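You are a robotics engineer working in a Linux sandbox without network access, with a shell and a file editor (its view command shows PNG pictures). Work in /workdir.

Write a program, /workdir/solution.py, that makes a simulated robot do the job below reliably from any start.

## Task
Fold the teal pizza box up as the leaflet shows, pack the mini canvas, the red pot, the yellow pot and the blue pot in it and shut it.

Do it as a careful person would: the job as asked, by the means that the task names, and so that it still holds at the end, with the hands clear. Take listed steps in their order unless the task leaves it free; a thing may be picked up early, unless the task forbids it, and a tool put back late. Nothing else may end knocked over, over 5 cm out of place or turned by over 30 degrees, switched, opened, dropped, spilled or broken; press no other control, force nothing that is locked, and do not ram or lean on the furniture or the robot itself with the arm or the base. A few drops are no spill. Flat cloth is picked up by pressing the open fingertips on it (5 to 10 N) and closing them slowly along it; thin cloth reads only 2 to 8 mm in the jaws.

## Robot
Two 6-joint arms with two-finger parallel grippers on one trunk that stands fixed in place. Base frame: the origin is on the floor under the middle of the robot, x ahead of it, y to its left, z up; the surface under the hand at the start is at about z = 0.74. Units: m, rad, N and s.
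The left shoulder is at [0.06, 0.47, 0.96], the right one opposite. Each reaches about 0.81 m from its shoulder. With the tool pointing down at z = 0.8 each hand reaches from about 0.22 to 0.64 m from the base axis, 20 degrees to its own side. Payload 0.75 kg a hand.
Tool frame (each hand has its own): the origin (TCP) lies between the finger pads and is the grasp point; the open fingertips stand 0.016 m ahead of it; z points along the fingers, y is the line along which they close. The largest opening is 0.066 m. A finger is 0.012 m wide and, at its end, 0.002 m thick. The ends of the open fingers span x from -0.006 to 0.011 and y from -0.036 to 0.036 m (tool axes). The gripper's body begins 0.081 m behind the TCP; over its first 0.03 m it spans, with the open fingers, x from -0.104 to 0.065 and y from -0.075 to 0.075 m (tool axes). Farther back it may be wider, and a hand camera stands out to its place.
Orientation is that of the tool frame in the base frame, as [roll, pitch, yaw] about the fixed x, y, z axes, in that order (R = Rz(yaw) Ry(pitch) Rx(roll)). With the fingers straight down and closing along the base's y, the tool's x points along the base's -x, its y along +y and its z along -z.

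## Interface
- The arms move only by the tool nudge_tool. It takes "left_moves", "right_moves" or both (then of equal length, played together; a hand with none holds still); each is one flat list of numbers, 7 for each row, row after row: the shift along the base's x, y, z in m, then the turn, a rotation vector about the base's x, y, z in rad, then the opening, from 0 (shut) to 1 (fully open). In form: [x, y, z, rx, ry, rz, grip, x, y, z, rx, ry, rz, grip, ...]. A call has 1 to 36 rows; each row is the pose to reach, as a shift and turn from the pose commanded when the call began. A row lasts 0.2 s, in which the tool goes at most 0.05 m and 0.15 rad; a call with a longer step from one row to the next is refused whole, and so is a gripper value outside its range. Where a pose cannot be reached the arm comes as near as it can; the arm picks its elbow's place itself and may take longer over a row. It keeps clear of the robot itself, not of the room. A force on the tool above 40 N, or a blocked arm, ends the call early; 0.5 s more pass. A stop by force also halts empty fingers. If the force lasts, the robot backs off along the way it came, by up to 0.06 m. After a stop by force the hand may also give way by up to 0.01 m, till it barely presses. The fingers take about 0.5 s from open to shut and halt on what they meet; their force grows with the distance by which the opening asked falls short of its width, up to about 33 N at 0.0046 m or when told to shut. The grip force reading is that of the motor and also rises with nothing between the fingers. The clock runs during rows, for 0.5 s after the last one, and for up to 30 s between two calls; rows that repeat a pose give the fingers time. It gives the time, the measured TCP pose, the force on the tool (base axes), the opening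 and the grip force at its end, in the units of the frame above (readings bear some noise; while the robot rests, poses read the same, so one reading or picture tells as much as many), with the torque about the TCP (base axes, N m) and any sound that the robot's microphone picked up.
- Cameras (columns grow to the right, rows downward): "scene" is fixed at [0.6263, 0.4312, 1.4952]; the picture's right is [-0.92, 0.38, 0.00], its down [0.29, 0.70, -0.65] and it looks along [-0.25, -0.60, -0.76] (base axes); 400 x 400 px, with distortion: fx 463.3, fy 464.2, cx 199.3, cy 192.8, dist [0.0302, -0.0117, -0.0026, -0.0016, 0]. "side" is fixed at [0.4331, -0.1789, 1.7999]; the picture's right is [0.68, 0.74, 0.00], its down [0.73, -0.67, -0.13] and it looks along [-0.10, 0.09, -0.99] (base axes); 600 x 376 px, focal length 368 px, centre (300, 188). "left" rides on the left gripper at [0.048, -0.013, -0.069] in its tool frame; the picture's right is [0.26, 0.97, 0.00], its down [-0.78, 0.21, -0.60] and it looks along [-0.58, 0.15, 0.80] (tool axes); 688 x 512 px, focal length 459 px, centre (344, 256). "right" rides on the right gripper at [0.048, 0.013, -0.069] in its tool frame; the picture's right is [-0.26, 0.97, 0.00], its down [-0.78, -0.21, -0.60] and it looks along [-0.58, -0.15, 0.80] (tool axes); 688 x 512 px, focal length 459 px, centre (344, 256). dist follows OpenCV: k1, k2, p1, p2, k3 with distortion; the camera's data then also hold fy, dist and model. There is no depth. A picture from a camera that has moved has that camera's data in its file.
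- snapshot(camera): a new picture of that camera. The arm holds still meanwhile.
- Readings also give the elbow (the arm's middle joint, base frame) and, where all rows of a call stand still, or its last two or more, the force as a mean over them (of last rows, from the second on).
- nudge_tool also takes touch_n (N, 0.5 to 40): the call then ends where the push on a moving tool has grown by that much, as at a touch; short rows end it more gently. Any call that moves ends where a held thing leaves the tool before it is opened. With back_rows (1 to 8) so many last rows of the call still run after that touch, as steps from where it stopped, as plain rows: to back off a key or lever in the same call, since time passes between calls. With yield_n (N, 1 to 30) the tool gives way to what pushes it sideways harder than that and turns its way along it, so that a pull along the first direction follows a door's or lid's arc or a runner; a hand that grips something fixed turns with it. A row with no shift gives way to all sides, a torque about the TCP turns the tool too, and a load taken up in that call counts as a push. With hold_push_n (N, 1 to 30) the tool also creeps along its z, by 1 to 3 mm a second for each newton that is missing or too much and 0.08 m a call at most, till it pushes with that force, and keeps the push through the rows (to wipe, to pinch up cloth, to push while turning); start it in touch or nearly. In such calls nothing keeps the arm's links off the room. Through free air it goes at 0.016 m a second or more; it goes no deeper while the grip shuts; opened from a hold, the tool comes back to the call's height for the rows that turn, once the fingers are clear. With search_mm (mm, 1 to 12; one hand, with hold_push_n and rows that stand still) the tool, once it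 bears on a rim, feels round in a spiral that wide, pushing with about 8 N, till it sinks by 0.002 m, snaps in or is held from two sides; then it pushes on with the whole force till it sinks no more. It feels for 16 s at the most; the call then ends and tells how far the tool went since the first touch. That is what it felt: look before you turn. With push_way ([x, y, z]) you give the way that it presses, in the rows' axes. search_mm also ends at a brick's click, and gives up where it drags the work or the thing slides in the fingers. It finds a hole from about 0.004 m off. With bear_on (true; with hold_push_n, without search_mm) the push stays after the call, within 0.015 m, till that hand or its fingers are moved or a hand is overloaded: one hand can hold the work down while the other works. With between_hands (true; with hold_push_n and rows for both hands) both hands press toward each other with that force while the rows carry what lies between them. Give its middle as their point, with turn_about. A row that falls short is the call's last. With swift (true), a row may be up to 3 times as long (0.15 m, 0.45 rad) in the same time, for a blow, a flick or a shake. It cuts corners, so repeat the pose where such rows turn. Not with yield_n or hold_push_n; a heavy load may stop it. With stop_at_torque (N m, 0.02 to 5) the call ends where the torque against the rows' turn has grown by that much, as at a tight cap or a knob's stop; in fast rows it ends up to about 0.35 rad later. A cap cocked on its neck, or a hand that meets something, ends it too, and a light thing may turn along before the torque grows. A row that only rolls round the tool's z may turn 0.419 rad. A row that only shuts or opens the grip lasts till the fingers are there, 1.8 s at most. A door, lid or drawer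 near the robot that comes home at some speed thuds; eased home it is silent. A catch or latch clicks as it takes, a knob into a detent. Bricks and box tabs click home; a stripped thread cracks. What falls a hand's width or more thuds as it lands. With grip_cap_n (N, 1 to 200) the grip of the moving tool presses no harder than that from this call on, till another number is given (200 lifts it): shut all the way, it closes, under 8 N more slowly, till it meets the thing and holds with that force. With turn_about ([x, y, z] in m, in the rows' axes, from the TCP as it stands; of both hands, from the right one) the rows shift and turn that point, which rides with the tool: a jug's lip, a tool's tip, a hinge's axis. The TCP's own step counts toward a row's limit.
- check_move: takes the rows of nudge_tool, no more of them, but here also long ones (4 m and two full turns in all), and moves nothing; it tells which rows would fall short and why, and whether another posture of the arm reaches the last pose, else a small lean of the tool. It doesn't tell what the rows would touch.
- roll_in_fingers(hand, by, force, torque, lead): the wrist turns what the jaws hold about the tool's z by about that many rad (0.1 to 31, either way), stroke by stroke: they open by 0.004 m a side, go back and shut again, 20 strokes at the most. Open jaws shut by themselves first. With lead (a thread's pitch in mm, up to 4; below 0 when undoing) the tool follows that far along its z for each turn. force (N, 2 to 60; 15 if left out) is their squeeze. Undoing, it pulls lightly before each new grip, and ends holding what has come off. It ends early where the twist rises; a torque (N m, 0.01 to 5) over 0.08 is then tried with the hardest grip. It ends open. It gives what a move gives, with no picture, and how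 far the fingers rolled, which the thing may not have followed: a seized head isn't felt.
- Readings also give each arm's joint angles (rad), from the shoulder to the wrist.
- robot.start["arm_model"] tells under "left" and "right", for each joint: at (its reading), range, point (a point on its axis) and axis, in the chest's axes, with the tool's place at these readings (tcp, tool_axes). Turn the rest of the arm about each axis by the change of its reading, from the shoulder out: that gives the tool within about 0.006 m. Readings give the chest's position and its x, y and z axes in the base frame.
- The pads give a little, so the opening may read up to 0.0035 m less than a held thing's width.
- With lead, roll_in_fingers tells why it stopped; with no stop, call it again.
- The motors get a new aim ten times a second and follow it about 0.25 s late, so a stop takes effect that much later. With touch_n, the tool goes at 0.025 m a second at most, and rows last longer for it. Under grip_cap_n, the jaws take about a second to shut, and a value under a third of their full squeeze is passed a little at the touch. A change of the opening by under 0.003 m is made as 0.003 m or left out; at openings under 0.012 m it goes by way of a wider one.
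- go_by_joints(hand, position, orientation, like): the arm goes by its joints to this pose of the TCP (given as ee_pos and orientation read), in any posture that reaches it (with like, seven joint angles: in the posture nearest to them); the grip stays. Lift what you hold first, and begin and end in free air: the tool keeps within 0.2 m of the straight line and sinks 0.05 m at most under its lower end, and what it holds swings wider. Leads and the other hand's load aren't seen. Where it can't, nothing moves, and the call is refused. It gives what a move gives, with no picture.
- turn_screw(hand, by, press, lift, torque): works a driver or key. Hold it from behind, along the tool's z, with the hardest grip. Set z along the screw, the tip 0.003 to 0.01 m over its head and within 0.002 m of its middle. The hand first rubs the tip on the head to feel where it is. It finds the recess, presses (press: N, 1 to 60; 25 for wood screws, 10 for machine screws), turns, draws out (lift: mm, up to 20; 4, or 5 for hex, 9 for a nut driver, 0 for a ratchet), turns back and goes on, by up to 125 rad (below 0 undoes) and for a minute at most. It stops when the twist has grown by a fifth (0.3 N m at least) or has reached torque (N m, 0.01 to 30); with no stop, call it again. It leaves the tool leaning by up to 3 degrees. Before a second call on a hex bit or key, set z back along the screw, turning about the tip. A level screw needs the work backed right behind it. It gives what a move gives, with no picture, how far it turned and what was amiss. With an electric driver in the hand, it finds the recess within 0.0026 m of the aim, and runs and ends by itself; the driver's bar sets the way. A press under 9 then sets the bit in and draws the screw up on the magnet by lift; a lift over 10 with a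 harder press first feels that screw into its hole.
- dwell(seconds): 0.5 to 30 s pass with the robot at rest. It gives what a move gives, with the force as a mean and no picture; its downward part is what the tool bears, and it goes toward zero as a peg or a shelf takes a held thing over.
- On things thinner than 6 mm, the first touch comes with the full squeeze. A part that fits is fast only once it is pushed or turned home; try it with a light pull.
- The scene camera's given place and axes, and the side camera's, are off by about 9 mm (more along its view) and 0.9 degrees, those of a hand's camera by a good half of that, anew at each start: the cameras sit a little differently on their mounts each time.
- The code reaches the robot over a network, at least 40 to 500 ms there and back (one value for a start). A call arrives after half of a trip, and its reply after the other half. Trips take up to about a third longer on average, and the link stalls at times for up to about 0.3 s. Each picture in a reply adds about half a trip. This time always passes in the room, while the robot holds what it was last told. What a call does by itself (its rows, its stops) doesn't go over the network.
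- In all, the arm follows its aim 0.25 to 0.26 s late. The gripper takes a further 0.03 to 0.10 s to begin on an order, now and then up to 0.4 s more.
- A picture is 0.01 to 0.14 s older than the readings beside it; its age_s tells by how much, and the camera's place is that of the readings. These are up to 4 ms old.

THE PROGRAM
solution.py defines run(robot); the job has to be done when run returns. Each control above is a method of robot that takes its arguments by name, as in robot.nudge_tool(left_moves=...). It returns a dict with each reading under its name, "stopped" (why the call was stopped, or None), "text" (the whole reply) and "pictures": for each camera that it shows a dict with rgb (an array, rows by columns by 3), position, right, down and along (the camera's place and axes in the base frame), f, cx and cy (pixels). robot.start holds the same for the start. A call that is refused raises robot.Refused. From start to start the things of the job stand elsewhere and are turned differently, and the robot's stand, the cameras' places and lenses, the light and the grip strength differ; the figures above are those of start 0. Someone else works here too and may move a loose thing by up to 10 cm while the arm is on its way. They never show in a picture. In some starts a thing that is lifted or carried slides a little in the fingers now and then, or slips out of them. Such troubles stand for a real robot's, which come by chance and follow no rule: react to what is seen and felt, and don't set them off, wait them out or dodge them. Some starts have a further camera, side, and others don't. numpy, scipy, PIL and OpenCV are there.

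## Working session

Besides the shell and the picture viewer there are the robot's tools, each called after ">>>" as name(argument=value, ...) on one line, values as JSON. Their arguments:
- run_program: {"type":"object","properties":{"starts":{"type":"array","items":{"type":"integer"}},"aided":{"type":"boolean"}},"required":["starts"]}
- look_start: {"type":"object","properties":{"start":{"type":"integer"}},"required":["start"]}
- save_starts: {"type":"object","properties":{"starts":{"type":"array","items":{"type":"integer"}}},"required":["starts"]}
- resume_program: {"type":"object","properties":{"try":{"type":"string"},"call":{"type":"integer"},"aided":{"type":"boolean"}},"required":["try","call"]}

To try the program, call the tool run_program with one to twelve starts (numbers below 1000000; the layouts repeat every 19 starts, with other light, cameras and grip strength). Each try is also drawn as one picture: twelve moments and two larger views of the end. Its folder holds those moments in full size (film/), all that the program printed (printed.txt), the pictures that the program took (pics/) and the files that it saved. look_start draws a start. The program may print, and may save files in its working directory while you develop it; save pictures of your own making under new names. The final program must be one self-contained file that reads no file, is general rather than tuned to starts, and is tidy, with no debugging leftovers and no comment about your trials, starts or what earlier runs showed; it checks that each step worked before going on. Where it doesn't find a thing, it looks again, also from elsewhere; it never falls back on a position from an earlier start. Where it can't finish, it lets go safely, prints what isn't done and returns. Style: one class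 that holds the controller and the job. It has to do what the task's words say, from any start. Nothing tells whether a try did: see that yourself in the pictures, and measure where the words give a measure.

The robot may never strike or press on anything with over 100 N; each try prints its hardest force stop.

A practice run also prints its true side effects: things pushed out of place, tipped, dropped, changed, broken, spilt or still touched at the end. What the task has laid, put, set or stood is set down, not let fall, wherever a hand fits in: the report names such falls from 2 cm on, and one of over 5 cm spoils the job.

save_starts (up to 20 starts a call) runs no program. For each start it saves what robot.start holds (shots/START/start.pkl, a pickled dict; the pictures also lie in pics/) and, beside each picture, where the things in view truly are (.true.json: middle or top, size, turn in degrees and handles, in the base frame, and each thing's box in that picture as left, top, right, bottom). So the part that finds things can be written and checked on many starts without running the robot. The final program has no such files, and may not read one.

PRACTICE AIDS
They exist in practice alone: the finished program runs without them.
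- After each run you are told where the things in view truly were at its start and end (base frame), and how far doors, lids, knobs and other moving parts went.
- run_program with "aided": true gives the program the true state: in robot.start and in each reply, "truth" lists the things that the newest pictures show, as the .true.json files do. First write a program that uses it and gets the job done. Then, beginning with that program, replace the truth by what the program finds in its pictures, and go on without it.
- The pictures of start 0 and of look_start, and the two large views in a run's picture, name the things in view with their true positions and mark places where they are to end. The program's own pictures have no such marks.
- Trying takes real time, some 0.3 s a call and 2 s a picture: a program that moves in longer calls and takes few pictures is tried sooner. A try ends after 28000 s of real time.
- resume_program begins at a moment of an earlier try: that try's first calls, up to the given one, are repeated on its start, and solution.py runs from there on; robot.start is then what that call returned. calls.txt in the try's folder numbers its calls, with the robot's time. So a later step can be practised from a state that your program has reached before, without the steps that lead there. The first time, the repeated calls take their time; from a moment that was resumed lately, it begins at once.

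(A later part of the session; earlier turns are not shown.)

>>> run_program(starts=[1024,1025,1026,1027,1028,1029,1030,1031,1032,1033,1034,1035])

```text
start 1024: the program ran to its end; ended at 1264 s after 667 calls; force stops 0; side effects: none; picture: runs/093_start1024/film.png
truly, at the start (base frame, m): teal pizza box middle [0.408, -0.032, 0.741], turned 177.0 degrees; mini canvas middle [0.551, 0.341, 0.749], turned -136.0 degrees; teal pizza box inside top [0.408, -0.034, 0.743], turned 177.0 degrees; red pot middle [0.433, 0.311, 0.75], turned -96.0 degrees; yellow pot middle [0.379, 0.222, 0.75], turned -60.0 degrees; blue pot middle [0.284, 0.218, 0.75], turned -122.0 degrees; teal pizza box right side middle [0.296, -0.026, 0.741], turned to 0.0 degrees (shut 90.0, open 0.0); teal pizza box right front ear middle [0.303, 0.091, 0.741], turned to -0.0 degrees (shut 90.0, open 0.0); teal pizza box front wall middle [0.415, 0.085, 0.741], turned to -0.0 degrees (shut 90.0, open 0.0); teal pizza box right back ear middle [0.289, -0.142, 0.741], turned to 0.0 degrees (shut 90.0, open 0.0); teal pizza box back wall middle [0.401, -0.149, 0.741], turned to -0.0 degrees (shut 90.0, open 0.0); teal pizza box wall top middle [0.416, 0.114, 0.741], turned to -0.0 degrees (shut 90.0, open 0.0); teal pizza box left side middle [0.52, -0.039, 0.741], turned to 0.0 degrees (shut 90.0, open 0.0); teal pizza box inner wall middle [0.418, 0.142, 0.741], turned to 0.0 degrees (shut 90.0, open 0.0); teal pizza box left front ear middle [0.527, 0.078, 0.741], turned to -0.0 degrees (shut 90.0, open 0.0); teal pizza box left back ear middle [0.513, -0.155, 0.741], turned to 0.0 degrees (shut 90.0, open 0.0)
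truly, at the end (base frame, m): teal pizza box middle [0.393, -0.013, 0.741], turned 165.0 degrees; mini canvas middle [0.358, -0.037, 0.752], turned 164.0 degrees; teal pizza box inside top [0.393, -0.014, 0.743], turned 165.0 degrees; red pot middle [0.418, -0.052, 0.753], turned -163.0 degrees; yellow pot middle [0.435, 0.019, 0.753], turned -127.0 degrees; blue pot middle [0.37, 0.038, 0.753], turned -179.0 degrees; teal pizza box back wall middle [0.37, -0.102, 0.767], turned to 87.6 degrees (shut 90.0, open 0.0); teal pizza box right front ear middle [0.36, 0.087, 0.767], turned to 89.6 degrees (shut 90.0, open 0.0); teal pizza box right back ear middle [0.315, -0.083, 0.767], turned to 89.5 degrees (shut 90.0, open 0.0); teal pizza box wall top middle [0.415, 0.073, 0.793], turned to 88.9 degrees (shut 90.0, open 0.0); teal pizza box left back ear middle [0.427, -0.113, 0.767], turned to 89.5 degrees (shut 90.0, open 0.0); teal pizza box front wall middle [0.416, 0.076, 0.767], turned to 89.4 degrees (shut 90.0, open 0.0); teal pizza box inner wall middle [0.414, 0.069, 0.768], turned to 90.3 degrees (shut 90.0, open 0.0); teal pizza box lid flap middle [0.413, 0.065, 0.765], turned to 85.2 degrees (shut 90.0, open 0.0); teal pizza box lid middle [0.391, -0.019, 0.789], turned to 94.5 degrees (shut 90.0, open 0.0); teal pizza box right side middle [0.309, 0.009, 0.767], turned to 90.2 degrees (shut 90.0, open 0.0)
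truly, parts that move: teal pizza box right side turns from 90 (shut) to 0 (open) degrees: 0 at the start, 0 to 150.5 on the way, 90.2 at the end; teal pizza box right front ear turns from 90 (shut) to 0 (open) degrees: -0 at the start, -36.7 to 149.7 on the way, 89.6 at the end; teal pizza box front wall turns from 90 (shut) to 0 (open) degrees: -0 at the start, -0.1 to 90.6 on the way, 89.4 at the end; teal pizza box right back ear turns from 90 (shut) to 0 (open) degrees: 0 at the start, -37.1 to 149 on the way, 89.5 at the end; teal pizza box back wall turns from 90 (shut) to 0 (open) degrees: -0 at the start, -0.9 to 90.5 on the way, 87.6 at the end; teal pizza box wall top turns from 90 (shut) to 0 (open) degrees: -0 at the start, -0.4 to 98.3 on the way, 88.9 at the end; teal pizza box left side turns from 90 (shut) to 0 (open) degrees: 0 at the start, 0 to 146.3 on the way, 89.6 at the end; teal pizza box inner wall turns from 90 (shut) to 0 (open) degrees: 0 at the start, 0 to 108.3 on the way, 90.3 at the end
The box is folded, packed and shut.

start 1025: the program ran to its end; ended at 1226 s after 696 calls; force stops 1, the hardest at 41 N; side effects: none; picture: runs/093_start1025/film.png
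truly, at the start (base frame, m): teal pizza box middle [0.505, -0.002, 0.741], turned -173.0 degrees; mini canvas middle [0.342, 0.317, 0.749], turned -88.0 degrees; teal pizza box inside top [0.505, -0.004, 0.743], turned -173.0 degrees; red pot middle [0.538, 0.286, 0.75], turned -21.0 degrees; yellow pot middle [0.465, 0.304, 0.75], turned 8.0 degrees; blue pot middle [0.352, 0.211, 0.75], turned 123.0 degrees; teal pizza box right side middle [0.394, -0.015, 0.741], turned to 0.0 degrees (shut 90.0, open 0.0); teal pizza box right back ear middle [0.408, -0.131, 0.741], turned to 0.0 degrees (shut 90.0, open 0.0); teal pizza box right front ear middle [0.38, 0.101, 0.741], turned to -0.0 degrees (shut 90.0, open 0.0); teal pizza box back wall middle [0.519, -0.118, 0.741], turned to -0.0 degrees (shut 90.0, open 0.0); teal pizza box front wall middle [0.491, 0.114, 0.741], turned to -0.0 degrees (shut 90.0, open 0.0); teal pizza box wall top middle [0.488, 0.143, 0.741], turned to -0.0 degrees (shut 90.0, open 0.0); teal pizza box inner wall middle [0.484, 0.171, 0.741], turned to 0.0 degrees (shut 90.0, open 0.0); teal pizza box right lid wing middle [0.432, -0.245, 0.741], turned to 0.0 degrees (shut 90.0, open 0.0); teal pizza box left side middle [0.617, 0.011, 0.741], turned to 0.0 degrees (shut 90.0, open 0.0); teal pizza box lid middle [0.533, -0.23, 0.741], turned to 0.0 degrees (shut 90.0, open 0.0)
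truly, at the end (base frame, m): teal pizza box middle [0.391, -0.012, 0.741], turned 165.0 degrees; mini canvas middle [0.355, -0.037, 0.752], turned 166.0 degrees; teal pizza box inside top [0.391, -0.014, 0.743], turned 165.0 degrees; red pot middle [0.416, -0.058, 0.753], turned -106.0 degrees; yellow pot middle [0.433, 0.016, 0.753], turned -76.0 degrees; blue pot middle [0.368, 0.036, 0.753], turned 59.0 degrees; teal pizza box back wall middle [0.367, -0.102, 0.767], turned to 88.0 degrees (shut 90.0, open 0.0); teal pizza box right front ear middle [0.358, 0.088, 0.767], turned to 89.6 degrees (shut 90.0, open 0.0); teal pizza box right back ear middle [0.312, -0.083, 0.767], turned to 89.5 degrees (shut 90.0, open 0.0); teal pizza box wall top middle [0.414, 0.073, 0.793], turned to 87.5 degrees (shut 90.0, open 0.0); teal pizza box left back ear middle [0.425, -0.113, 0.767], turned to 89.5 degrees (shut 90.0, open 0.0); teal pizza box front wall middle [0.415, 0.076, 0.767], turned to 89.4 degrees (shut 90.0, open 0.0); teal pizza box inner wall middle [0.413, 0.069, 0.768], turned to 91.7 degrees (shut 90.0, open 0.0); teal pizza box lid flap middle [0.412, 0.065, 0.765], turned to 85.6 degrees (shut 90.0, open 0.0); teal pizza box lid middle [0.389, -0.019, 0.789], turned to 94.2 degrees (shut 90.0, open 0.0); teal pizza box right side middle [0.307, 0.01, 0.767], turned to 89.7 degrees (shut 90.0, open 0.0)
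truly, parts that move: teal pizza box right side turns from 90 (shut) to 0 (open) degrees: 0 at the start, 0 to 150.6 on the way, 89.7 at the end; teal pizza box right back ear turns from 90 (shut) to 0 (open) degrees: 0 at the start, -37.2 to 149.9 on the way, 89.5 at the end; teal pizza box right front ear turns from 90 (shut) to 0 (open) degrees: -0 at the start, -36.8 to 149.6 on the way, 89.6 at the end; teal pizza box back wall turns from 90 (shut) to 0 (open) degrees: -0 at the start, -0.7 to 90.5 on the way, 88 at the end; teal pizza box front wall turns from 90 (shut) to 0 (open) degrees: -0 at the start, -0.1 to 90.6 on the way, 89.4 at the end; teal pizza box wall top turns from 90 (shut) to 0 (open) degrees: -0 at the start, -0.4 to 98.2 on the way, 87.5 at the end; teal pizza box inner wall turns from 90 (shut) to 0 (open) degrees: 0 at the start, 0 to 109.6 on the way, 91.7 at the end; teal pizza box right lid wing turns from 90 (shut) to 0 (open) degrees: 0 at the start, 0 to 147.5 on the way, 88 at the end
The box is folded, packed and shut.

start 1026: the program ran to its end; ended at 1354 s after 759 calls; force stops 0; side effects: none; picture: runs/093_start1026/film.png
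truly, at the start (base frame, m): teal pizza box middle [0.285, -0.173, 0.741], turned 147.0 degrees; mini canvas middle [0.594, -0.101, 0.749], turned 26.0 degrees; teal pizza box inside top [0.284, -0.174, 0.743], turned 147.0 degrees; red pot middle [0.593, 0.11, 0.75], turned -42.0 degrees; yellow pot middle [0.407, 0.128, 0.75], turned 27.0 degrees; blue pot middle [0.509, 0.05, 0.75], turned -168.0 degrees; teal pizza box left side middle [0.378, -0.235, 0.741], turned to 0.0 degrees (shut 90.0, open 0.0); teal pizza box left front ear middle [0.443, -0.136, 0.741], turned to -0.0 degrees (shut 90.0, open 0.0); teal pizza box front wall middle [0.349, -0.075, 0.741], turned to -0.0 degrees (shut 90.0, open 0.0); teal pizza box wall top middle [0.365, -0.051, 0.741], turned to -0.0 degrees (shut 90.0, open 0.0); teal pizza box inner wall middle [0.381, -0.027, 0.741], turned to 0.0 degrees (shut 90.0, open 0.0); teal pizza box left back ear middle [0.314, -0.332, 0.741], turned to 0.0 degrees (shut 90.0, open 0.0); teal pizza box back wall middle [0.22, -0.271, 0.741], turned to -0.0 degrees (shut 90.0, open 0.0); teal pizza box right front ear middle [0.256, -0.013, 0.741], turned to -0.0 degrees (shut 90.0, open 0.0); teal pizza box right side middle [0.191, -0.111, 0.741], turned to 0.0 degrees (shut 90.0, open 0.0); teal pizza box left lid wing middle [0.242, -0.423, 0.741], turned to 0.0 degrees (shut 90.0, open 0.0)
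truly, at the end (base frame, m): teal pizza box middle [0.393, -0.01, 0.741], turned 164.0 degrees; mini canvas middle [0.358, -0.029, 0.752], turned -15.0 degrees; teal pizza box inside top [0.392, -0.011, 0.743], turned 164.0 degrees; red pot middle [0.419, -0.051, 0.753], turned -113.0 degrees; yellow pot middle [0.434, 0.019, 0.753], turned -34.0 degrees; blue pot middle [0.369, 0.043, 0.753], turned 130.0 degrees; teal pizza box back wall middle [0.368, -0.099, 0.767], turned to 87.6 degrees (shut 90.0, open 0.0); teal pizza box right front ear middle [0.361, 0.091, 0.767], turned to 89.6 degrees (shut 90.0, open 0.0); teal pizza box wall top middle [0.416, 0.076, 0.793], turned to 86.4 degrees (shut 90.0, open 0.0); teal pizza box left back ear middle [0.425, -0.111, 0.767], turned to 89.5 degrees (shut 90.0, open 0.0); teal pizza box front wall middle [0.417, 0.079, 0.767], turned to 89.4 degrees (shut 90.0, open 0.0); teal pizza box inner wall middle [0.415, 0.072, 0.768], turned to 92.8 degrees (shut 90.0, open 0.0); teal pizza box lid flap middle [0.414, 0.068, 0.765], turned to 85.2 degrees (shut 90.0, open 0.0); teal pizza box lid middle [0.391, -0.017, 0.789], turned to 94.5 degrees (shut 90.0, open 0.0); teal pizza box right side middle [0.309, 0.014, 0.767], turned to 89.6 degrees (shut 90.0, open 0.0); teal pizza box right lid wing middle [0.312, 0.008, 0.769], turned to 88.0 degrees (shut 90.0, open 0.0)
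truly, parts that move: teal pizza box left side turns from 90 (shut) to 0 (open) degrees: 0 at the start, 0 to 147.6 on the way, 89.6 at the end; teal pizza box left front ear turns from 90 (shut) to 0 (open) degrees: -0 at the start, -26.9 to 149.4 on the way, 89.6 at the end; teal pizza box front wall turns from 90 (shut) to 0 (open) degrees: -0 at the start, -0.1 to 90.6 on the way, 89.4 at the end; teal pizza box wall top turns from 90 (shut) to 0 (open) degrees: -0 at the start, -0.5 to 98 on the way, 86.4 at the end; teal pizza box inner wall turns from 90 (shut) to 0 (open) degrees: 0 at the start, 0 to 109.8 on the way, 92.8 at the end; teal pizza box left back ear turns from 90 (shut) to 0 (open) degrees: 0 at the start, -27.3 to 148.7 on the way, 89.5 at the end; teal pizza box back wall turns from 90 (shut) to 0 (open) degrees: -0 at the start, -2.6 to 90.5 on the way, 87.6 at the end; teal pizza box right front ear turns from 90 (shut) to 0 (open) degrees: -0 at the start, -36.5 to 150.2 on the way, 89.6 at the end
The box is folded, packed and shut.

start 1027: the program ran to its end; ended at 1256 s after 689 calls; force stops 0; side effects: none; picture: runs/093_start1027/film.png
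truly, at the start (base frame, m): teal pizza box middle [0.4, -0.052, 0.741], turned -169.0 degrees; mini canvas middle [0.441, 0.362, 0.749], turned 84.0 degrees; teal pizza box inside top [0.4, -0.054, 0.743], turned -169.0 degrees; red pot middle [0.559, 0.237, 0.75], turned 165.0 degrees; yellow pot middle [0.314, 0.322, 0.75], turned -98.0 degrees; blue pot middle [0.449, 0.219, 0.75], turned -108.0 degrees; teal pizza box right side middle [0.29, -0.075, 0.741], turned to 0.0 degrees (shut 90.0, open 0.0); teal pizza box right front ear middle [0.267, 0.04, 0.741], turned to -0.0 degrees (shut 90.0, open 0.0); teal pizza box front wall middle [0.376, 0.063, 0.741], turned to -0.0 degrees (shut 90.0, open 0.0); teal pizza box right back ear middle [0.313, -0.189, 0.741], turned to 0.0 degrees (shut 90.0, open 0.0); teal pizza box wall top middle [0.371, 0.091, 0.741], turned to -0.0 degrees (shut 90.0, open 0.0); teal pizza box inner wall middle [0.365, 0.119, 0.741], turned to 0.0 degrees (shut 90.0, open 0.0); teal pizza box back wall middle [0.423, -0.167, 0.741], turned to -0.0 degrees (shut 90.0, open 0.0); teal pizza box left side middle [0.51, -0.03, 0.741], turned to 0.0 degrees (shut 90.0, open 0.0); teal pizza box left front ear middle [0.486, 0.085, 0.741], turned to -0.0 degrees (shut 90.0, open 0.0); teal pizza box right lid wing middle [0.346, -0.301, 0.741], turned to 0.0 degrees (shut 90.0, open 0.0)
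truly, at the end (base frame, m): teal pizza box middle [0.397, -0.009, 0.741], turned 165.0 degrees; mini canvas middle [0.364, -0.031, 0.752], turned -15.0 degrees; teal pizza box inside top [0.397, -0.011, 0.743], turned 165.0 degrees; red pot middle [0.425, -0.05, 0.753], turned 101.0 degrees; yellow pot middle [0.438, 0.017, 0.753], turned -171.0 degrees; blue pot middle [0.372, 0.043, 0.753], turned -180.0 degrees; teal pizza box back wall middle [0.373, -0.098, 0.767], turned to 88.3 degrees (shut 90.0, open 0.0); teal pizza box right front ear middle [0.364, 0.091, 0.767], turned to 89.6 degrees (shut 90.0, open 0.0); teal pizza box right back ear middle [0.318, -0.08, 0.767], turned to 89.5 degrees (shut 90.0, open 0.0); teal pizza box wall top middle [0.42, 0.077, 0.793], turned to 85.6 degrees (shut 90.0, open 0.0); teal pizza box left back ear middle [0.431, -0.109, 0.767], turned to 89.5 degrees (shut 90.0, open 0.0); teal pizza box front wall middle [0.42, 0.08, 0.767], turned to 89.5 degrees (shut 90.0, open 0.0); teal pizza box inner wall middle [0.419, 0.073, 0.768], turned to 93.6 degrees (shut 90.0, open 0.0); teal pizza box lid flap middle [0.417, 0.069, 0.765], turned to 86.0 degrees (shut 90.0, open 0.0); teal pizza box lid middle [0.395, -0.015, 0.789], turned to 93.9 degrees (shut 90.0, open 0.0); teal pizza box right side middle [0.313, 0.013, 0.767], turned to 89.6 degrees (shut 90.0, open 0.0)
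truly, parts that move: teal pizza box right side turns from 90 (shut) to 0 (open) degrees: 0 at the start, 0 to 150.1 on the way, 89.6 at the end; teal pizza box right front ear turns from 90 (shut) to 0 (open) degrees: -0 at the start, -34.8 to 149.3 on the way, 89.6 at the end; teal pizza box front wall turns from 90 (shut) to 0 (open) degrees: -0 at the start, -0.1 to 90.6 on the way, 89.5 at the end; teal pizza box right back ear turns from 90 (shut) to 0 (open) degrees: 0 at the start, -35.3 to 149.7 on the way, 89.5 at the end; teal pizza box wall top turns from 90 (shut) to 0 (open) degrees: -0 at the start, -0.5 to 98.3 on the way, 85.6 at the end; teal pizza box inner wall turns from 90 (shut) to 0 (open) degrees: 0 at the start, 0 to 108.8 on the way, 93.6 at the end; teal pizza box back wall turns from 90 (shut) to 0 (open) degrees: -0 at the start, -1 to 90.5 on the way, 88.3 at the end; teal pizza box left side turns from 90 (shut) to 0 (open) degrees: 0 at the start, 0 to 148.2 on the way, 89.6 at the end
The box is folded, packed and shut.

start 1028: the program ran to its end; ended at 1323 s after 695 calls; force stops 0; side effects: none; picture: runs/093_start1028/film.png
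truly, at the start (base frame, m): teal pizza box middle [0.31, -0.181, 0.741], turned 157.0 degrees; mini canvas middle [0.603, 0.239, 0.749], turned -50.0 degrees; teal pizza box inside top [0.309, -0.182, 0.743], turned 157.0 degrees; red pot middle [0.364, 0.129, 0.75], turned 47.0 degrees; yellow pot middle [0.526, 0.153, 0.75], turned 160.0 degrees; blue pot middle [0.455, 0.03, 0.75], turned -26.0 degrees; teal pizza box front wall middle [0.357, -0.073, 0.741], turned to -0.0 degrees (shut 90.0, open 0.0); teal pizza box wall top middle [0.368, -0.047, 0.741], turned to -0.0 degrees (shut 90.0, open 0.0); teal pizza box inner wall middle [0.38, -0.021, 0.741], turned to 0.0 degrees (shut 90.0, open 0.0); teal pizza box right front ear middle [0.254, -0.028, 0.741], turned to -0.0 degrees (shut 90.0, open 0.0); teal pizza box left front ear middle [0.46, -0.118, 0.741], turned to -0.0 degrees (shut 90.0, open 0.0); teal pizza box right side middle [0.207, -0.136, 0.741], turned to 0.0 degrees (shut 90.0, open 0.0); teal pizza box left side middle [0.413, -0.226, 0.741], turned to 0.0 degrees (shut 90.0, open 0.0); teal pizza box back wall middle [0.263, -0.288, 0.741], turned to -0.0 degrees (shut 90.0, open 0.0); teal pizza box right back ear middle [0.161, -0.243, 0.741], turned to 0.0 degrees (shut 90.0, open 0.0); teal pizza box left back ear middle [0.366, -0.333, 0.741], turned to 0.0 degrees (shut 90.0, open 0.0)
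truly, at the end (base frame, m): teal pizza box middle [0.393, -0.007, 0.741], turned 166.0 degrees; mini canvas middle [0.359, -0.029, 0.752], turned 169.0 degrees; teal pizza box inside top [0.393, -0.008, 0.743], turned 166.0 degrees; red pot middle [0.419, -0.048, 0.753], turned -9.0 degrees; yellow pot middle [0.434, 0.022, 0.753], turned 89.0 degrees; blue pot middle [0.369, 0.044, 0.753], turned -82.0 degrees; teal pizza box back wall middle [0.371, -0.097, 0.767], turned to 87.6 degrees (shut 90.0, open 0.0); teal pizza box right front ear middle [0.359, 0.093, 0.767], turned to 89.6 degrees (shut 90.0, open 0.0); teal pizza box wall top middle [0.415, 0.079, 0.793], turned to 88.6 degrees (shut 90.0, open 0.0); teal pizza box right back ear middle [0.315, -0.078, 0.767], turned to 89.5 degrees (shut 90.0, open 0.0); teal pizza box left back ear middle [0.428, -0.107, 0.767], turned to 89.5 degrees (shut 90.0, open 0.0); teal pizza box front wall middle [0.415, 0.082, 0.767], turned to 89.4 degrees (shut 90.0, open 0.0); teal pizza box inner wall middle [0.414, 0.075, 0.768], turned to 90.6 degrees (shut 90.0, open 0.0); teal pizza box lid flap middle [0.413, 0.071, 0.765], turned to 85.2 degrees (shut 90.0, open 0.0); teal pizza box lid middle [0.391, -0.014, 0.789], turned to 94.5 degrees (shut 90.0, open 0.0); teal pizza box right side middle [0.309, 0.014, 0.767], turned to 89.6 degrees (shut 90.0, open 0.0)
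truly, parts that move: teal pizza box front wall turns from 90 (shut) to 0 (open) degrees: -0 at the start, -0.1 to 90.6 on the way, 89.4 at the end; teal pizza box wall top turns from 90 (shut) to 0 (open) degrees: -0 at the start, -0.5 to 98.3 on the way, 88.6 at the end; teal pizza box inner wall turns from 90 (shut) to 0 (open) degrees: 0 at the start, -0.3 to 109.1 on the way, 90.6 at the end; teal pizza box right front ear turns from 90 (shut) to 0 (open) degrees: -0 at the start, -24.7 to 148.5 on the way, 89.6 at the end; teal pizza box left front ear turns from 90 (shut) to 0 (open) degrees: -0 at the start, -24.6 to 147.3 on the way, 89.6 at the end; teal pizza box right side turns from 90 (shut) to 0 (open) degrees: 0 at the start, 0 to 146.8 on the way, 89.6 at the end; teal pizza box left side turns from 90 (shut) to 0 (open) degrees: 0 at the start, 0 to 146.9 on the way, 89.6 at the end; teal pizza box back wall turns from 90 (shut) to 0 (open) degrees: -0 at the start, -0.8 to 90.5 on the way, 87.6 at the end
The box is folded, packed and shut.

start 1029: the program ran to its end; ended at 1407 s after 748 calls; force stops 0; side effects: none; picture: runs/093_start1029/film.png
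truly, at the start (base frame, m): teal pizza box middle [0.294, -0.192, 0.741], turned 119.0 degrees; mini canvas middle [0.527, 0.007, 0.749], turned -178.0 degrees; teal pizza box inside top [0.293, -0.192, 0.743], turned 119.0 degrees; red pot middle [0.323, 0.09, 0.75], turned -92.0 degrees; yellow pot middle [0.575, -0.098, 0.75], turned 10.0 degrees; blue pot middle [0.437, 0.189, 0.75], turned 14.0 degrees; teal pizza box right front ear middle [0.343, -0.037, 0.741], turned to -0.0 degrees (shut 90.0, open 0.0); teal pizza box left side middle [0.348, -0.29, 0.741], turned to 0.0 degrees (shut 90.0, open 0.0); teal pizza box left front ear middle [0.451, -0.233, 0.741], turned to -0.0 degrees (shut 90.0, open 0.0); teal pizza box right side middle [0.24, -0.093, 0.741], turned to 0.0 degrees (shut 90.0, open 0.0); teal pizza box inner wall middle [0.447, -0.107, 0.741], turned to 0.0 degrees (shut 90.0, open 0.0); teal pizza box wall top middle [0.422, -0.121, 0.741], turned to -0.0 degrees (shut 90.0, open 0.0); leaflet middle [0.557, -0.502, 0.873], turned -140.0 degrees; teal pizza box front wall middle [0.397, -0.135, 0.741], turned to -0.0 degrees (shut 90.0, open 0.0); teal pizza box left back ear middle [0.246, -0.346, 0.741], turned to 0.0 degrees (shut 90.0, open 0.0); teal pizza box back wall middle [0.192, -0.248, 0.741], turned to -0.0 degrees (shut 90.0, open 0.0)
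truly, at the end (base frame, m): teal pizza box middle [0.398, -0.01, 0.741], turned 165.0 degrees; mini canvas middle [0.364, -0.028, 0.752], turned 166.0 degrees; teal pizza box inside top [0.398, -0.012, 0.743], turned 165.0 degrees; red pot middle [0.423, -0.051, 0.753], turned -126.0 degrees; yellow pot middle [0.441, 0.018, 0.753], turned 49.0 degrees; teal pizza box right front ear middle [0.366, 0.09, 0.767], turned to 89.6 degrees (shut 90.0, open 0.0); teal pizza box back wall middle [0.374, -0.1, 0.767], turned to 87.6 degrees (shut 90.0, open 0.0); teal pizza box wall top middle [0.421, 0.075, 0.793], turned to 89.6 degrees (shut 90.0, open 0.0); teal pizza box left back ear middle [0.431, -0.111, 0.767], turned to 89.5 degrees (shut 90.0, open 0.0); teal pizza box front wall middle [0.422, 0.078, 0.767], turned to 89.4 degrees (shut 90.0, open 0.0); teal pizza box inner wall middle [0.42, 0.071, 0.767], turned to 89.6 degrees (shut 90.0, open 0.0); teal pizza box lid flap middle [0.419, 0.067, 0.765], turned to 85.2 degrees (shut 90.0, open 0.0); teal pizza box lid middle [0.396, -0.017, 0.789], turned to 94.5 degrees (shut 90.0, open 0.0); teal pizza box right side middle [0.314, 0.012, 0.767], turned to 89.7 degrees (shut 90.0, open 0.0); teal pizza box right lid wing middle [0.317, 0.007, 0.769], turned to 88.0 degrees (shut 90.0, open 0.0); teal pizza box left front ear middle [0.477, 0.06, 0.767], turned to 89.6 degrees (shut 90.0, open 0.0)
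truly, parts that move: teal pizza box right front ear turns from 90 (shut) to 0 (open) degrees: -0 at the start, -50.2 to 150 on the way, 89.6 at the end; teal pizza box left side turns from 90 (shut) to 0 (open) degrees: 0 at the start, 0 to 147.2 on the way, 89.6 at the end; teal pizza box left front ear turns from 90 (shut) to 0 (open) degrees: -0 at the start, -25.8 to 148.5 on the way, 89.6 at the end; teal pizza box right side turns from 90 (shut) to 0 (open) degrees: 0 at the start, 0 to 154.3 on the way, 89.7 at the end; teal pizza box inner wall turns from 90 (shut) to 0 (open) degrees: 0 at the start, 0 to 109.7 on the way, 89.6 at the end; teal pizza box wall top turns from 90 (shut) to 0 (open) degrees: -0 at the start, -0.5 to 98.1 on the way, 89.6 at the end; teal pizza box front wall turns from 90 (shut) to 0 (open) degrees: -0 at the start, -0.1 to 90.6 on the way, 89.4 at the end; teal pizza box left back ear turns from 90 (shut) to 0 (open) degrees: 0 at the start, -26.1 to 149.6 on the way, 89.5 at the end
The box is folded, packed and shut.

start 1030: the program ran to its end; ended at 1549 s after 835 calls; force stops 2, the hardest at 40 N; side effects: none; picture: runs/093_start1030/film.png
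truly, at the start (base frame, m): teal pizza box middle [0.495, -0.113, 0.741], turned 179.0 degrees; mini canvas middle [0.603, 0.3, 0.749], turned -88.0 degrees; teal pizza box inside top [0.495, -0.115, 0.743], turned 179.0 degrees; red pot middle [0.546, 0.208, 0.75], turned 152.0 degrees; yellow pot middle [0.446, 0.249, 0.75], turned 116.0 degrees; blue pot middle [0.395, 0.387, 0.75], turned 5.0 degrees; teal pizza box right side middle [0.383, -0.111, 0.741], turned to 0.0 degrees (shut 90.0, open 0.0); teal pizza box right front ear middle [0.386, 0.006, 0.741], turned to -0.0 degrees (shut 90.0, open 0.0); teal pizza box right back ear middle [0.381, -0.228, 0.741], turned to 0.0 degrees (shut 90.0, open 0.0); teal pizza box front wall middle [0.498, 0.004, 0.741], turned to -0.0 degrees (shut 90.0, open 0.0); teal pizza box back wall middle [0.493, -0.231, 0.741], turned to -0.0 degrees (shut 90.0, open 0.0); teal pizza box wall top middle [0.498, 0.033, 0.741], turned to -0.0 degrees (shut 90.0, open 0.0); teal pizza box inner wall middle [0.499, 0.061, 0.741], turned to 0.0 degrees (shut 90.0, open 0.0); teal pizza box right lid wing middle [0.389, -0.344, 0.741], turned to 0.0 degrees (shut 90.0, open 0.0); teal pizza box left side middle [0.608, -0.116, 0.741], turned to 0.0 degrees (shut 90.0, open 0.0); teal pizza box left front ear middle [0.61, 0.002, 0.741], turned to -0.0 degrees (shut 90.0, open 0.0)
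truly, at the end (base frame, m): teal pizza box middle [0.423, 0.045, 0.741], turned 164.0 degrees; mini canvas middle [0.387, 0.019, 0.752], turned 165.0 degrees; teal pizza box inside top [0.423, 0.043, 0.743], turned 164.0 degrees; red pot middle [0.449, -0.005, 0.753], turned 92.0 degrees; yellow pot middle [0.463, 0.067, 0.753], turned 42.0 degrees; blue pot middle [0.396, 0.083, 0.753], turned -85.0 degrees; teal pizza box lid flap middle [0.364, -0.166, 0.925], turned to 85.1 degrees (shut 90.0, open 0.0); teal pizza box lid middle [0.374, -0.132, 0.841], turned to 17.8 degrees (shut 90.0, open 0.0); teal pizza box right lid wing middle [0.294, -0.096, 0.855], turned to 75.5 degrees (shut 90.0, open 0.0); teal pizza box left lid wing middle [0.458, -0.141, 0.856], turned to 86.0 degrees (shut 90.0, open 0.0); teal pizza box right front ear middle [0.392, 0.146, 0.767], turned to 89.6 degrees (shut 90.0, open 0.0); teal pizza box wall top middle [0.447, 0.13, 0.793], turned to 88.9 degrees (shut 90.0, open 0.0); teal pizza box front wall middle [0.448, 0.134, 0.767], turned to 89.4 degrees (shut 90.0, open 0.0); teal pizza box inner wall middle [0.446, 0.127, 0.767], turned to 90.3 degrees (shut 90.0, open 0.0); teal pizza box right side middle [0.34, 0.069, 0.767], turned to 89.1 degrees (shut 90.0, open 0.0); teal pizza box left front ear middle [0.503, 0.115, 0.767], turned to 89.6 degrees (shut 90.0, open 0.0)
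truly, parts that move: teal pizza box right side turns from 90 (shut) to 0 (open) degrees: 0 at the start, 0 to 155.9 on the way, 89.1 at the end; teal pizza box right front ear turns from 90 (shut) to 0 (open) degrees: -0 at the start, -55.9 to 149.8 on the way, 89.6 at the end; teal pizza box right back ear turns from 90 (shut) to 0 (open) degrees: 0 at the start, -56.3 to 150.3 on the way, 88.9 at the end; teal pizza box front wall turns from 90 (shut) to 0 (open) degrees: -0 at the start, -0 to 90.6 on the way, 89.4 at the end; teal pizza box back wall turns from 90 (shut) to 0 (open) degrees: -0 at the start, -0.6 to 91 on the way, 36 at the end; teal pizza box wall top turns from 90 (shut) to 0 (open) degrees: -0 at the start, -0.5 to 98.3 on the way, 88.9 at the end; teal pizza box inner wall turns from 90 (shut) to 0 (open) degrees: 0 at the start, 0 to 109.3 on the way, 90.3 at the end; teal pizza box right lid wing turns from 90 (shut) to 0 (open) degrees: 0 at the start, 0 to 145.4 on the way, 75.5 at the end
Stopped at shutting the box: stopped in row 2 (right hand): the force on the tool passed its limit at 40 N (the readings are from after the stop); the commanded pose is now the measured one. Not done: shutting the box.

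start 1031: the program ran to its end; ended at 1271 s after 686 calls; force stops 1, the hardest at 42 N; side effects: none; picture: runs/093_start1031/film.png
truly, at the start (base frame, m): teal pizza box middle [0.48, -0.018, 0.741], turned -160.0 degrees; mini canvas middle [0.558, 0.223, 0.749], turned -177.0 degrees; teal pizza box inside top [0.481, -0.019, 0.743], turned -160.0 degrees; red pot middle [0.631, 0.282, 0.75], turned 92.0 degrees; yellow pot middle [0.459, 0.271, 0.75], turned -7.0 degrees; blue pot middle [0.39, 0.257, 0.75], turned 52.0 degrees; teal pizza box right front ear middle [0.334, 0.053, 0.741], turned to -0.0 degrees (shut 90.0, open 0.0); teal pizza box right side middle [0.375, -0.057, 0.741], turned to 0.0 degrees (shut 90.0, open 0.0); teal pizza box inner wall middle [0.419, 0.146, 0.741], turned to 0.0 degrees (shut 90.0, open 0.0); teal pizza box wall top middle [0.429, 0.119, 0.741], turned to -0.0 degrees (shut 90.0, open 0.0); teal pizza box front wall middle [0.439, 0.092, 0.741], turned to -0.0 degrees (shut 90.0, open 0.0); teal pizza box left front ear middle [0.544, 0.132, 0.741], turned to -0.0 degrees (shut 90.0, open 0.0); teal pizza box right back ear middle [0.416, -0.166, 0.741], turned to 0.0 degrees (shut 90.0, open 0.0); teal pizza box back wall middle [0.521, -0.127, 0.741], turned to -0.0 degrees (shut 90.0, open 0.0); teal pizza box left side middle [0.586, 0.022, 0.741], turned to 0.0 degrees (shut 90.0, open 0.0); teal pizza box right lid wing middle [0.466, -0.271, 0.741], turned to 0.0 degrees (shut 90.0, open 0.0)
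truly, at the end (base frame, m): teal pizza box middle [0.392, -0.008, 0.741], turned 165.0 degrees; mini canvas middle [0.359, -0.03, 0.752], turned 165.0 degrees; teal pizza box inside top [0.391, -0.01, 0.743], turned 165.0 degrees; red pot middle [0.42, -0.048, 0.753], turned 20.0 degrees; yellow pot middle [0.433, 0.02, 0.753], turned -85.0 degrees; blue pot middle [0.37, 0.043, 0.753], turned -20.0 degrees; teal pizza box back wall middle [0.368, -0.098, 0.767], turned to 87.6 degrees (shut 90.0, open 0.0); teal pizza box right front ear middle [0.359, 0.092, 0.767], turned to 89.6 degrees (shut 90.0, open 0.0); teal pizza box right back ear middle [0.313, -0.079, 0.767], turned to 89.5 degrees (shut 90.0, open 0.0); teal pizza box wall top middle [0.415, 0.077, 0.793], turned to 86.6 degrees (shut 90.0, open 0.0); teal pizza box left back ear middle [0.425, -0.109, 0.767], turned to 89.5 degrees (shut 90.0, open 0.0); teal pizza box front wall middle [0.415, 0.08, 0.767], turned to 89.4 degrees (shut 90.0, open 0.0); teal pizza box inner wall middle [0.414, 0.073, 0.768], turned to 92.5 degrees (shut 90.0, open 0.0); teal pizza box lid flap middle [0.412, 0.069, 0.765], turned to 85.2 degrees (shut 90.0, open 0.0); teal pizza box lid middle [0.39, -0.015, 0.789], turned to 94.5 degrees (shut 90.0, open 0.0); teal pizza box right side middle [0.308, 0.014, 0.767], turned to 89.6 degrees (shut 90.0, open 0.0)
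truly, parts that move: teal pizza box right front ear turns from 90 (shut) to 0 (open) degrees: -0 at the start, -45.6 to 149.5 on the way, 89.6 at the end; teal pizza box right side turns from 90 (shut) to 0 (open) degrees: 0 at the start, 0 to 153 on the way, 89.6 at the end; teal pizza box inner wall turns from 90 (shut) to 0 (open) degrees: 0 at the start, 0 to 109.6 on the way, 92.5 at the end; teal pizza box wall top turns from 90 (shut) to 0 (open) degrees: -0 at the start, -0.4 to 98.2 on the way, 86.6 at the end; teal pizza box front wall turns from 90 (shut) to 0 (open) degrees: -0 at the start, -0.1 to 90.6 on the way, 89.4 at the end; teal pizza box left front ear turns from 90 (shut) to 0 (open) degrees: -0 at the start, -29 to 148.6 on the way, 89.6 at the end; teal pizza box right back ear turns from 90 (shut) to 0 (open) degrees: 0 at the start, -46 to 149.6 on the way, 89.5 at the end; teal pizza box back wall turns from 90 (shut) to 0 (open) degrees: -0 at the start, -0.8 to 90.5 on the way, 87.6 at the end
The box is folded, packed and shut.

start 1032: the program ran to its end; ended at 1526 s after 862 calls; force stops 3, the hardest at 40 N; side effects: none; picture: runs/093_start1032/film.png
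truly, at the start (base frame, m): teal pizza box middle [0.353, -0.101, 0.741], turned 156.0 degrees; mini canvas middle [0.607, 0.053, 0.749], turned -36.0 degrees; teal pizza box inside top [0.352, -0.102, 0.743], turned 156.0 degrees; red pot middle [0.4, 0.166, 0.75], turned -153.0 degrees; yellow pot middle [0.57, -0.175, 0.75], turned 171.0 degrees; blue pot middle [0.603, 0.168, 0.75], turned -156.0 degrees; teal pizza box inner wall middle [0.425, 0.059, 0.741], turned to 0.0 degrees (shut 90.0, open 0.0); teal pizza box right front ear middle [0.299, 0.053, 0.741], turned to -0.0 degrees (shut 90.0, open 0.0); teal pizza box wall top middle [0.413, 0.033, 0.741], turned to -0.0 degrees (shut 90.0, open 0.0); teal pizza box front wall middle [0.401, 0.006, 0.741], turned to -0.0 degrees (shut 90.0, open 0.0); teal pizza box back wall middle [0.304, -0.208, 0.741], turned to -0.0 degrees (shut 90.0, open 0.0); teal pizza box right back ear middle [0.203, -0.161, 0.741], turned to 0.0 degrees (shut 90.0, open 0.0); teal pizza box right side middle [0.25, -0.054, 0.741], turned to 0.0 degrees (shut 90.0, open 0.0); teal pizza box left back ear middle [0.407, -0.253, 0.741], turned to 0.0 degrees (shut 90.0, open 0.0); teal pizza box left side middle [0.455, -0.147, 0.741], turned to 0.0 degrees (shut 90.0, open 0.0); teal pizza box lid middle [0.258, -0.31, 0.741], turned to 0.0 degrees (shut 90.0, open 0.0)
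truly, at the end (base frame, m): teal pizza box middle [0.425, 0.041, 0.741], turned 167.0 degrees; mini canvas middle [0.389, 0.005, 0.752], turned 168.0 degrees; teal pizza box inside top [0.425, 0.04, 0.743], turned 167.0 degrees; red pot middle [0.45, -0.026, 0.753], turned -172.0 degrees; yellow pot middle [0.465, 0.059, 0.753], turned -110.0 degrees; blue pot middle [0.398, 0.078, 0.753], turned 133.0 degrees; teal pizza box lid flap middle [0.378, -0.163, 0.936], turned to 69.3 degrees (shut 90.0, open 0.0); teal pizza box lid middle [0.386, -0.132, 0.846], turned to 20.8 degrees (shut 90.0, open 0.0); teal pizza box right lid wing middle [0.304, -0.098, 0.859], turned to 75.5 degrees (shut 90.0, open 0.0); teal pizza box right front ear middle [0.388, 0.14, 0.768], turned to 89.6 degrees (shut 90.0, open 0.0); teal pizza box left lid wing middle [0.47, -0.136, 0.86], turned to 85.6 degrees (shut 90.0, open 0.0); teal pizza box wall top middle [0.445, 0.128, 0.793], turned to 86.7 degrees (shut 90.0, open 0.0); teal pizza box front wall middle [0.445, 0.131, 0.767], turned to 89.4 degrees (shut 90.0, open 0.0); teal pizza box inner wall middle [0.444, 0.124, 0.768], turned to 92.4 degrees (shut 90.0, open 0.0); teal pizza box right side middle [0.34, 0.061, 0.767], turned to 89.0 degrees (shut 90.0, open 0.0); teal pizza box left front ear middle [0.501, 0.115, 0.767], turned to 89.6 degrees (shut 90.0, open 0.0)
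truly, parts that move: teal pizza box inner wall turns from 90 (shut) to 0 (open) degrees: 0 at the start, 0 to 109.9 on the way, 92.4 at the end; teal pizza box right front ear turns from 90 (shut) to 0 (open) degrees: -0 at the start, -36.9 to 144.6 on the way, 89.6 at the end; teal pizza box wall top turns from 90 (shut) to 0 (open) degrees: -0 at the start, -0.4 to 98.3 on the way, 86.7 at the end; teal pizza box front wall turns from 90 (shut) to 0 (open) degrees: -0 at the start, -0 to 90.6 on the way, 89.4 at the end; teal pizza box back wall turns from 90 (shut) to 0 (open) degrees: -0 at the start, -1 to 91 on the way, 90.7 at the end; teal pizza box right back ear turns from 90 (shut) to 0 (open) degrees: 0 at the start, -37.4 to 149.9 on the way, 88.7 at the end; teal pizza box right side turns from 90 (shut) to 0 (open) degrees: 0 at the start, 0 to 150.6 on the way, 89 at the end; teal pizza box left back ear turns from 90 (shut) to 0 (open) degrees: 0 at the start, -21.3 to 148.3 on the way, 87.8 at the end
Stopped at shutting the box: stopped in row 2 (right hand): the force on the tool passed its limit at 40 N (the readings are from after the stop); the commanded pose is now the measured one. Not done: shutting the box.

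start 1033: the program ran to its end; ended at 1394 s after 766 calls; force stops 0; side effects: none; picture: runs/093_start1033/film.png
truly, at the start (base frame, m): teal pizza box middle [0.433, -0.26, 0.741], turned 114.0 degrees; mini canvas middle [0.663, 0.163, 0.749], turned -10.0 degrees; teal pizza box inside top [0.431, -0.261, 0.743], turned 114.0 degrees; red pot middle [0.46, -0.037, 0.75], turned -37.0 degrees; yellow pot middle [0.548, -0.028, 0.75], turned 134.0 degrees; blue pot middle [0.361, -0.034, 0.75], turned -38.0 degrees; teal pizza box back wall middle [0.326, -0.307, 0.741], turned to -0.0 degrees (shut 90.0, open 0.0); teal pizza box left back ear middle [0.371, -0.41, 0.741], turned to 0.0 degrees (shut 90.0, open 0.0); teal pizza box right back ear middle [0.281, -0.204, 0.741], turned to 0.0 degrees (shut 90.0, open 0.0); teal pizza box left side middle [0.478, -0.363, 0.741], turned to 0.0 degrees (shut 90.0, open 0.0); teal pizza box right side middle [0.388, -0.158, 0.741], turned to 0.0 degrees (shut 90.0, open 0.0); teal pizza box lid middle [0.223, -0.352, 0.741], turned to 0.0 degrees (shut 90.0, open 0.0); teal pizza box left lid wing middle [0.261, -0.447, 0.741], turned to 0.0 degrees (shut 90.0, open 0.0); teal pizza box front wall middle [0.541, -0.214, 0.741], turned to -0.0 degrees (shut 90.0, open 0.0); teal pizza box right lid wing middle [0.179, -0.26, 0.741], turned to 0.0 degrees (shut 90.0, open 0.0); leaflet middle [0.506, -0.542, 0.873], turned -141.0 degrees
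truly, at the end (base frame, m): teal pizza box middle [0.392, -0.005, 0.741], turned 164.0 degrees; mini canvas middle [0.357, -0.026, 0.752], turned -15.0 degrees; teal pizza box inside top [0.392, -0.007, 0.743], turned 164.0 degrees; red pot middle [0.419, -0.047, 0.753], turned -91.0 degrees; yellow pot middle [0.435, 0.023, 0.753], turned 74.0 degrees; blue pot middle [0.369, 0.046, 0.753], turned -80.0 degrees; teal pizza box right front ear middle [0.361, 0.096, 0.767], turned to 89.6 degrees (shut 90.0, open 0.0); teal pizza box back wall middle [0.368, -0.094, 0.767], turned to 87.8 degrees (shut 90.0, open 0.0); teal pizza box wall top middle [0.416, 0.08, 0.793], turned to 87.1 degrees (shut 90.0, open 0.0); teal pizza box left back ear middle [0.425, -0.106, 0.767], turned to 89.5 degrees (shut 90.0, open 0.0); teal pizza box front wall middle [0.417, 0.084, 0.767], turned to 89.4 degrees (shut 90.0, open 0.0); teal pizza box inner wall middle [0.415, 0.077, 0.768], turned to 92.0 degrees (shut 90.0, open 0.0); teal pizza box lid flap middle [0.414, 0.072, 0.765], turned to 85.4 degrees (shut 90.0, open 0.0); teal pizza box lid middle [0.391, -0.012, 0.789], turned to 94.4 degrees (shut 90.0, open 0.0); teal pizza box right side middle [0.309, 0.018, 0.767], turned to 89.7 degrees (shut 90.0, open 0.0); teal pizza box right lid wing middle [0.312, 0.013, 0.769], turned to 88.0 degrees (shut 90.0, open 0.0)
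truly, parts that move: teal pizza box back wall turns from 90 (shut) to 0 (open) degrees: -0 at the start, -1 to 90.5 on the way, 87.8 at the end; teal pizza box left back ear turns from 90 (shut) to 0 (open) degrees: 0 at the start, -18.6 to 148.3 on the way, 89.5 at the end; teal pizza box right back ear turns from 90 (shut) to 0 (open) degrees: 0 at the start, -62.9 to 148.9 on the way, 89.5 at the end; teal pizza box left side turns from 90 (shut) to 0 (open) degrees: 0 at the start, 0 to 144.5 on the way, 89.7 at the end; teal pizza box right side turns from 90 (shut) to 0 (open) degrees: 0 at the start, -0.1 to 157.8 on the way, 89.7 at the end; teal pizza box lid turns from 90 (shut) to 0 (open) degrees: 0 at the start, -4.2 to 94.5 on the way, 94.4 at the end; teal pizza box left lid wing turns from 90 (shut) to 0 (open) degrees: 0 at the start, -0.1 to 145.2 on the way, 88 at the end; teal pizza box front wall turns from 90 (shut) to 0 (open) degrees: -0 at the start, -0.5 to 90.7 on the way, 89.4 at the end
The box is folded, packed and shut.

start 1034: the program ran to its end; ended at 1415 s after 773 calls; force stops 1, the hardest at 40 N; side effects: none; picture: runs/093_start1034/film.png
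truly, at the start (base frame, m): teal pizza box middle [0.284, -0.119, 0.741], turned 160.0 degrees; mini canvas middle [0.531, 0.021, 0.749], turned 134.0 degrees; teal pizza box inside top [0.284, -0.121, 0.743], turned 160.0 degrees; red pot middle [0.41, 0.12, 0.75], turned 120.0 degrees; yellow pot middle [0.505, -0.145, 0.75], turned -156.0 degrees; blue pot middle [0.622, 0.143, 0.75], turned 11.0 degrees; teal pizza box left side middle [0.39, -0.157, 0.741], turned to 0.0 degrees (shut 90.0, open 0.0); teal pizza box left back ear middle [0.351, -0.267, 0.741], turned to 0.0 degrees (shut 90.0, open 0.0); teal pizza box left front ear middle [0.429, -0.046, 0.741], turned to -0.0 degrees (shut 90.0, open 0.0); teal pizza box back wall middle [0.245, -0.23, 0.741], turned to -0.0 degrees (shut 90.0, open 0.0); teal pizza box front wall middle [0.324, -0.009, 0.741], turned to -0.0 degrees (shut 90.0, open 0.0); teal pizza box wall top middle [0.333, 0.019, 0.741], turned to -0.0 degrees (shut 90.0, open 0.0); teal pizza box inner wall middle [0.343, 0.046, 0.741], turned to 0.0 degrees (shut 90.0, open 0.0); teal pizza box right side middle [0.179, -0.081, 0.741], turned to 0.0 degrees (shut 90.0, open 0.0); teal pizza box left lid wing middle [0.303, -0.372, 0.741], turned to 0.0 degrees (shut 90.0, open 0.0); teal pizza box right front ear middle [0.218, 0.029, 0.741], turned to -0.0 degrees (shut 90.0, open 0.0)
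truly, at the end (base frame, m): teal pizza box middle [0.386, -0.01, 0.741], turned 165.0 degrees; mini canvas middle [0.353, -0.035, 0.752], turned 164.0 degrees; red pot middle [0.41, -0.052, 0.753], turned 75.0 degrees; yellow pot middle [0.429, 0.022, 0.753], turned 178.0 degrees; blue pot middle [0.364, 0.04, 0.753], turned -64.0 degrees; teal pizza box back wall middle [0.362, -0.099, 0.767], turned to 88.4 degrees (shut 90.0, open 0.0); teal pizza box right front ear middle [0.353, 0.09, 0.767], turned to 89.6 degrees (shut 90.0, open 0.0); teal pizza box left back ear middle [0.419, -0.11, 0.767], turned to 89.5 degrees (shut 90.0, open 0.0); teal pizza box wall top middle [0.408, 0.076, 0.793], turned to 87.4 degrees (shut 90.0, open 0.0); teal pizza box front wall middle [0.409, 0.079, 0.767], turned to 89.4 degrees (shut 90.0, open 0.0); teal pizza box inner wall middle [0.407, 0.072, 0.768], turned to 91.8 degrees (shut 90.0, open 0.0); teal pizza box lid flap middle [0.406, 0.068, 0.765], turned to 86.1 degrees (shut 90.0, open 0.0); teal pizza box lid middle [0.384, -0.016, 0.789], turned to 93.8 degrees (shut 90.0, open 0.0); teal pizza box right side middle [0.302, 0.012, 0.767], turned to 89.6 degrees (shut 90.0, open 0.0); teal pizza box right lid wing middle [0.305, 0.008, 0.769], turned to 88.0 degrees (shut 90.0, open 0.0); teal pizza box left front ear middle [0.464, 0.061, 0.767], turned to 89.6 degrees (shut 90.0, open 0.0)
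truly, parts that move: teal pizza box left side turns from 90 (shut) to 0 (open) degrees: 0 at the start, 0 to 149.2 on the way, 89.6 at the end; teal pizza box left back ear turns from 90 (shut) to 0 (open) degrees: 0 at the start, -31.6 to 145.8 on the way, 89.5 at the end; teal pizza box left front ear turns from 90 (shut) to 0 (open) degrees: -0 at the start, -31.1 to 147.9 on the way, 89.6 at the end; teal pizza box back wall turns from 90 (shut) to 0 (open) degrees: -0 at the start, -0.6 to 90.5 on the way, 88.4 at the end; teal pizza box front wall turns from 90 (shut) to 0 (open) degrees: -0 at the start, -0.1 to 90.6 on the way, 89.4 at the end; teal pizza box wall top turns from 90 (shut) to 0 (open) degrees: -0 at the start, -0.5 to 98.2 on the way, 87.4 at the end; teal pizza box inner wall turns from 90 (shut) to 0 (open) degrees: 0 at the start, -0.3 to 109.2 on the way, 91.8 at the end; teal pizza box right side turns from 90 (shut) to 0 (open) degrees: 0 at the start, 0 to 152 on the way, 89.6 at the end
The box is folded, packed and shut.

start 1035: the program ran to its end; ended at 1204 s after 666 calls; force stops 0; side effects: none; picture: runs/093_start1035/film.png
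truly, at the start (base frame, m): teal pizza box middle [0.418, -0.09, 0.741], turned -170.0 degrees; mini canvas middle [0.349, 0.244, 0.749], turned 107.0 degrees; teal pizza box inside top [0.418, -0.092, 0.743], turned -170.0 degrees; red pot middle [0.358, 0.36, 0.75], turned 20.0 degrees; yellow pot middle [0.541, 0.223, 0.75], turned 100.0 degrees; blue pot middle [0.253, 0.263, 0.75], turned -166.0 degrees; teal pizza box right front ear middle [0.288, 0.007, 0.741], turned to -0.0 degrees (shut 90.0, open 0.0); teal pizza box right side middle [0.307, -0.109, 0.741], turned to 0.0 degrees (shut 90.0, open 0.0); teal pizza box front wall middle [0.398, 0.025, 0.741], turned to -0.0 degrees (shut 90.0, open 0.0); teal pizza box wall top middle [0.393, 0.054, 0.741], turned to -0.0 degrees (shut 90.0, open 0.0); teal pizza box inner wall middle [0.389, 0.082, 0.741], turned to 0.0 degrees (shut 90.0, open 0.0); teal pizza box left front ear middle [0.509, 0.044, 0.741], turned to -0.0 degrees (shut 90.0, open 0.0); teal pizza box right back ear middle [0.327, -0.224, 0.741], turned to 0.0 degrees (shut 90.0, open 0.0); teal pizza box left side middle [0.528, -0.072, 0.741], turned to 0.0 degrees (shut 90.0, open 0.0); teal pizza box back wall middle [0.438, -0.206, 0.741], turned to -0.0 degrees (shut 90.0, open 0.0); teal pizza box left back ear middle [0.548, -0.187, 0.741], turned to 0.0 degrees (shut 90.0, open 0.0)
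truly, at the end (base frame, m): teal pizza box middle [0.384, -0.01, 0.741], turned 165.0 degrees; mini canvas middle [0.349, -0.028, 0.752], turned -15.0 degrees; teal pizza box inside top [0.384, -0.011, 0.743], turned 165.0 degrees; red pot middle [0.41, -0.05, 0.753], turned -50.0 degrees; yellow pot middle [0.426, 0.019, 0.753], turned 22.0 degrees; blue pot middle [0.36, 0.042, 0.753], turned 135.0 degrees; teal pizza box right front ear middle [0.351, 0.09, 0.767], turned to 89.6 degrees (shut 90.0, open 0.0); teal pizza box back wall middle [0.361, -0.099, 0.767], turned to 88.3 degrees (shut 90.0, open 0.0); teal pizza box wall top middle [0.407, 0.076, 0.793], turned to 88.4 degrees (shut 90.0, open 0.0); teal pizza box right back ear middle [0.306, -0.081, 0.767], turned to 89.5 degrees (shut 90.0, open 0.0); teal pizza box left back ear middle [0.419, -0.11, 0.767], turned to 89.5 degrees (shut 90.0, open 0.0); teal pizza box front wall middle [0.408, 0.079, 0.767], turned to 89.4 degrees (shut 90.0, open 0.0); teal pizza box inner wall middle [0.406, 0.072, 0.768], turned to 90.8 degrees (shut 90.0, open 0.0); teal pizza box lid flap middle [0.405, 0.068, 0.765], turned to 86.0 degrees (shut 90.0, open 0.0); teal pizza box lid middle [0.383, -0.016, 0.789], turned to 93.9 degrees (shut 90.0, open 0.0); teal pizza box right side middle [0.301, 0.012, 0.767], turned to 89.6 degrees (shut 90.0, open 0.0)
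truly, parts that move: teal pizza box right front ear turns from 90 (shut) to 0 (open) degrees: -0 at the start, -28.6 to 148.1 on the way, 89.6 at the end; teal pizza box right side turns from 90 (shut) to 0 (open) degrees: 0 at the start, 0 to 148.5 on the way, 89.6 at the end; teal pizza box front wall turns from 90 (shut) to 0 (open) degrees: -0 at the start, -0.1 to 90.6 on the way, 89.4 at the end; teal pizza box wall top turns from 90 (shut) to 0 (open) degrees: -0 at the start, -0.5 to 98.3 on the way, 88.4 at the end; teal pizza box inner wall turns from 90 (shut) to 0 (open) degrees: 0 at the start, 0 to 109 on the way, 90.8 at the end; teal pizza box left front ear turns from 90 (shut) to 0 (open) degrees: -0 at the start, -27.1 to 147.9 on the way, 89.6 at the end; teal pizza box right back ear turns from 90 (shut) to 0 (open) degrees: 0 at the start, -29.1 to 150.1 on the way, 89.5 at the end; teal pizza box left side turns from 90 (shut) to 0 (open) degrees: 0 at the start, 0 to 147.7 on the way, 89.6 at the end
The box is folded, packed and shut.
```

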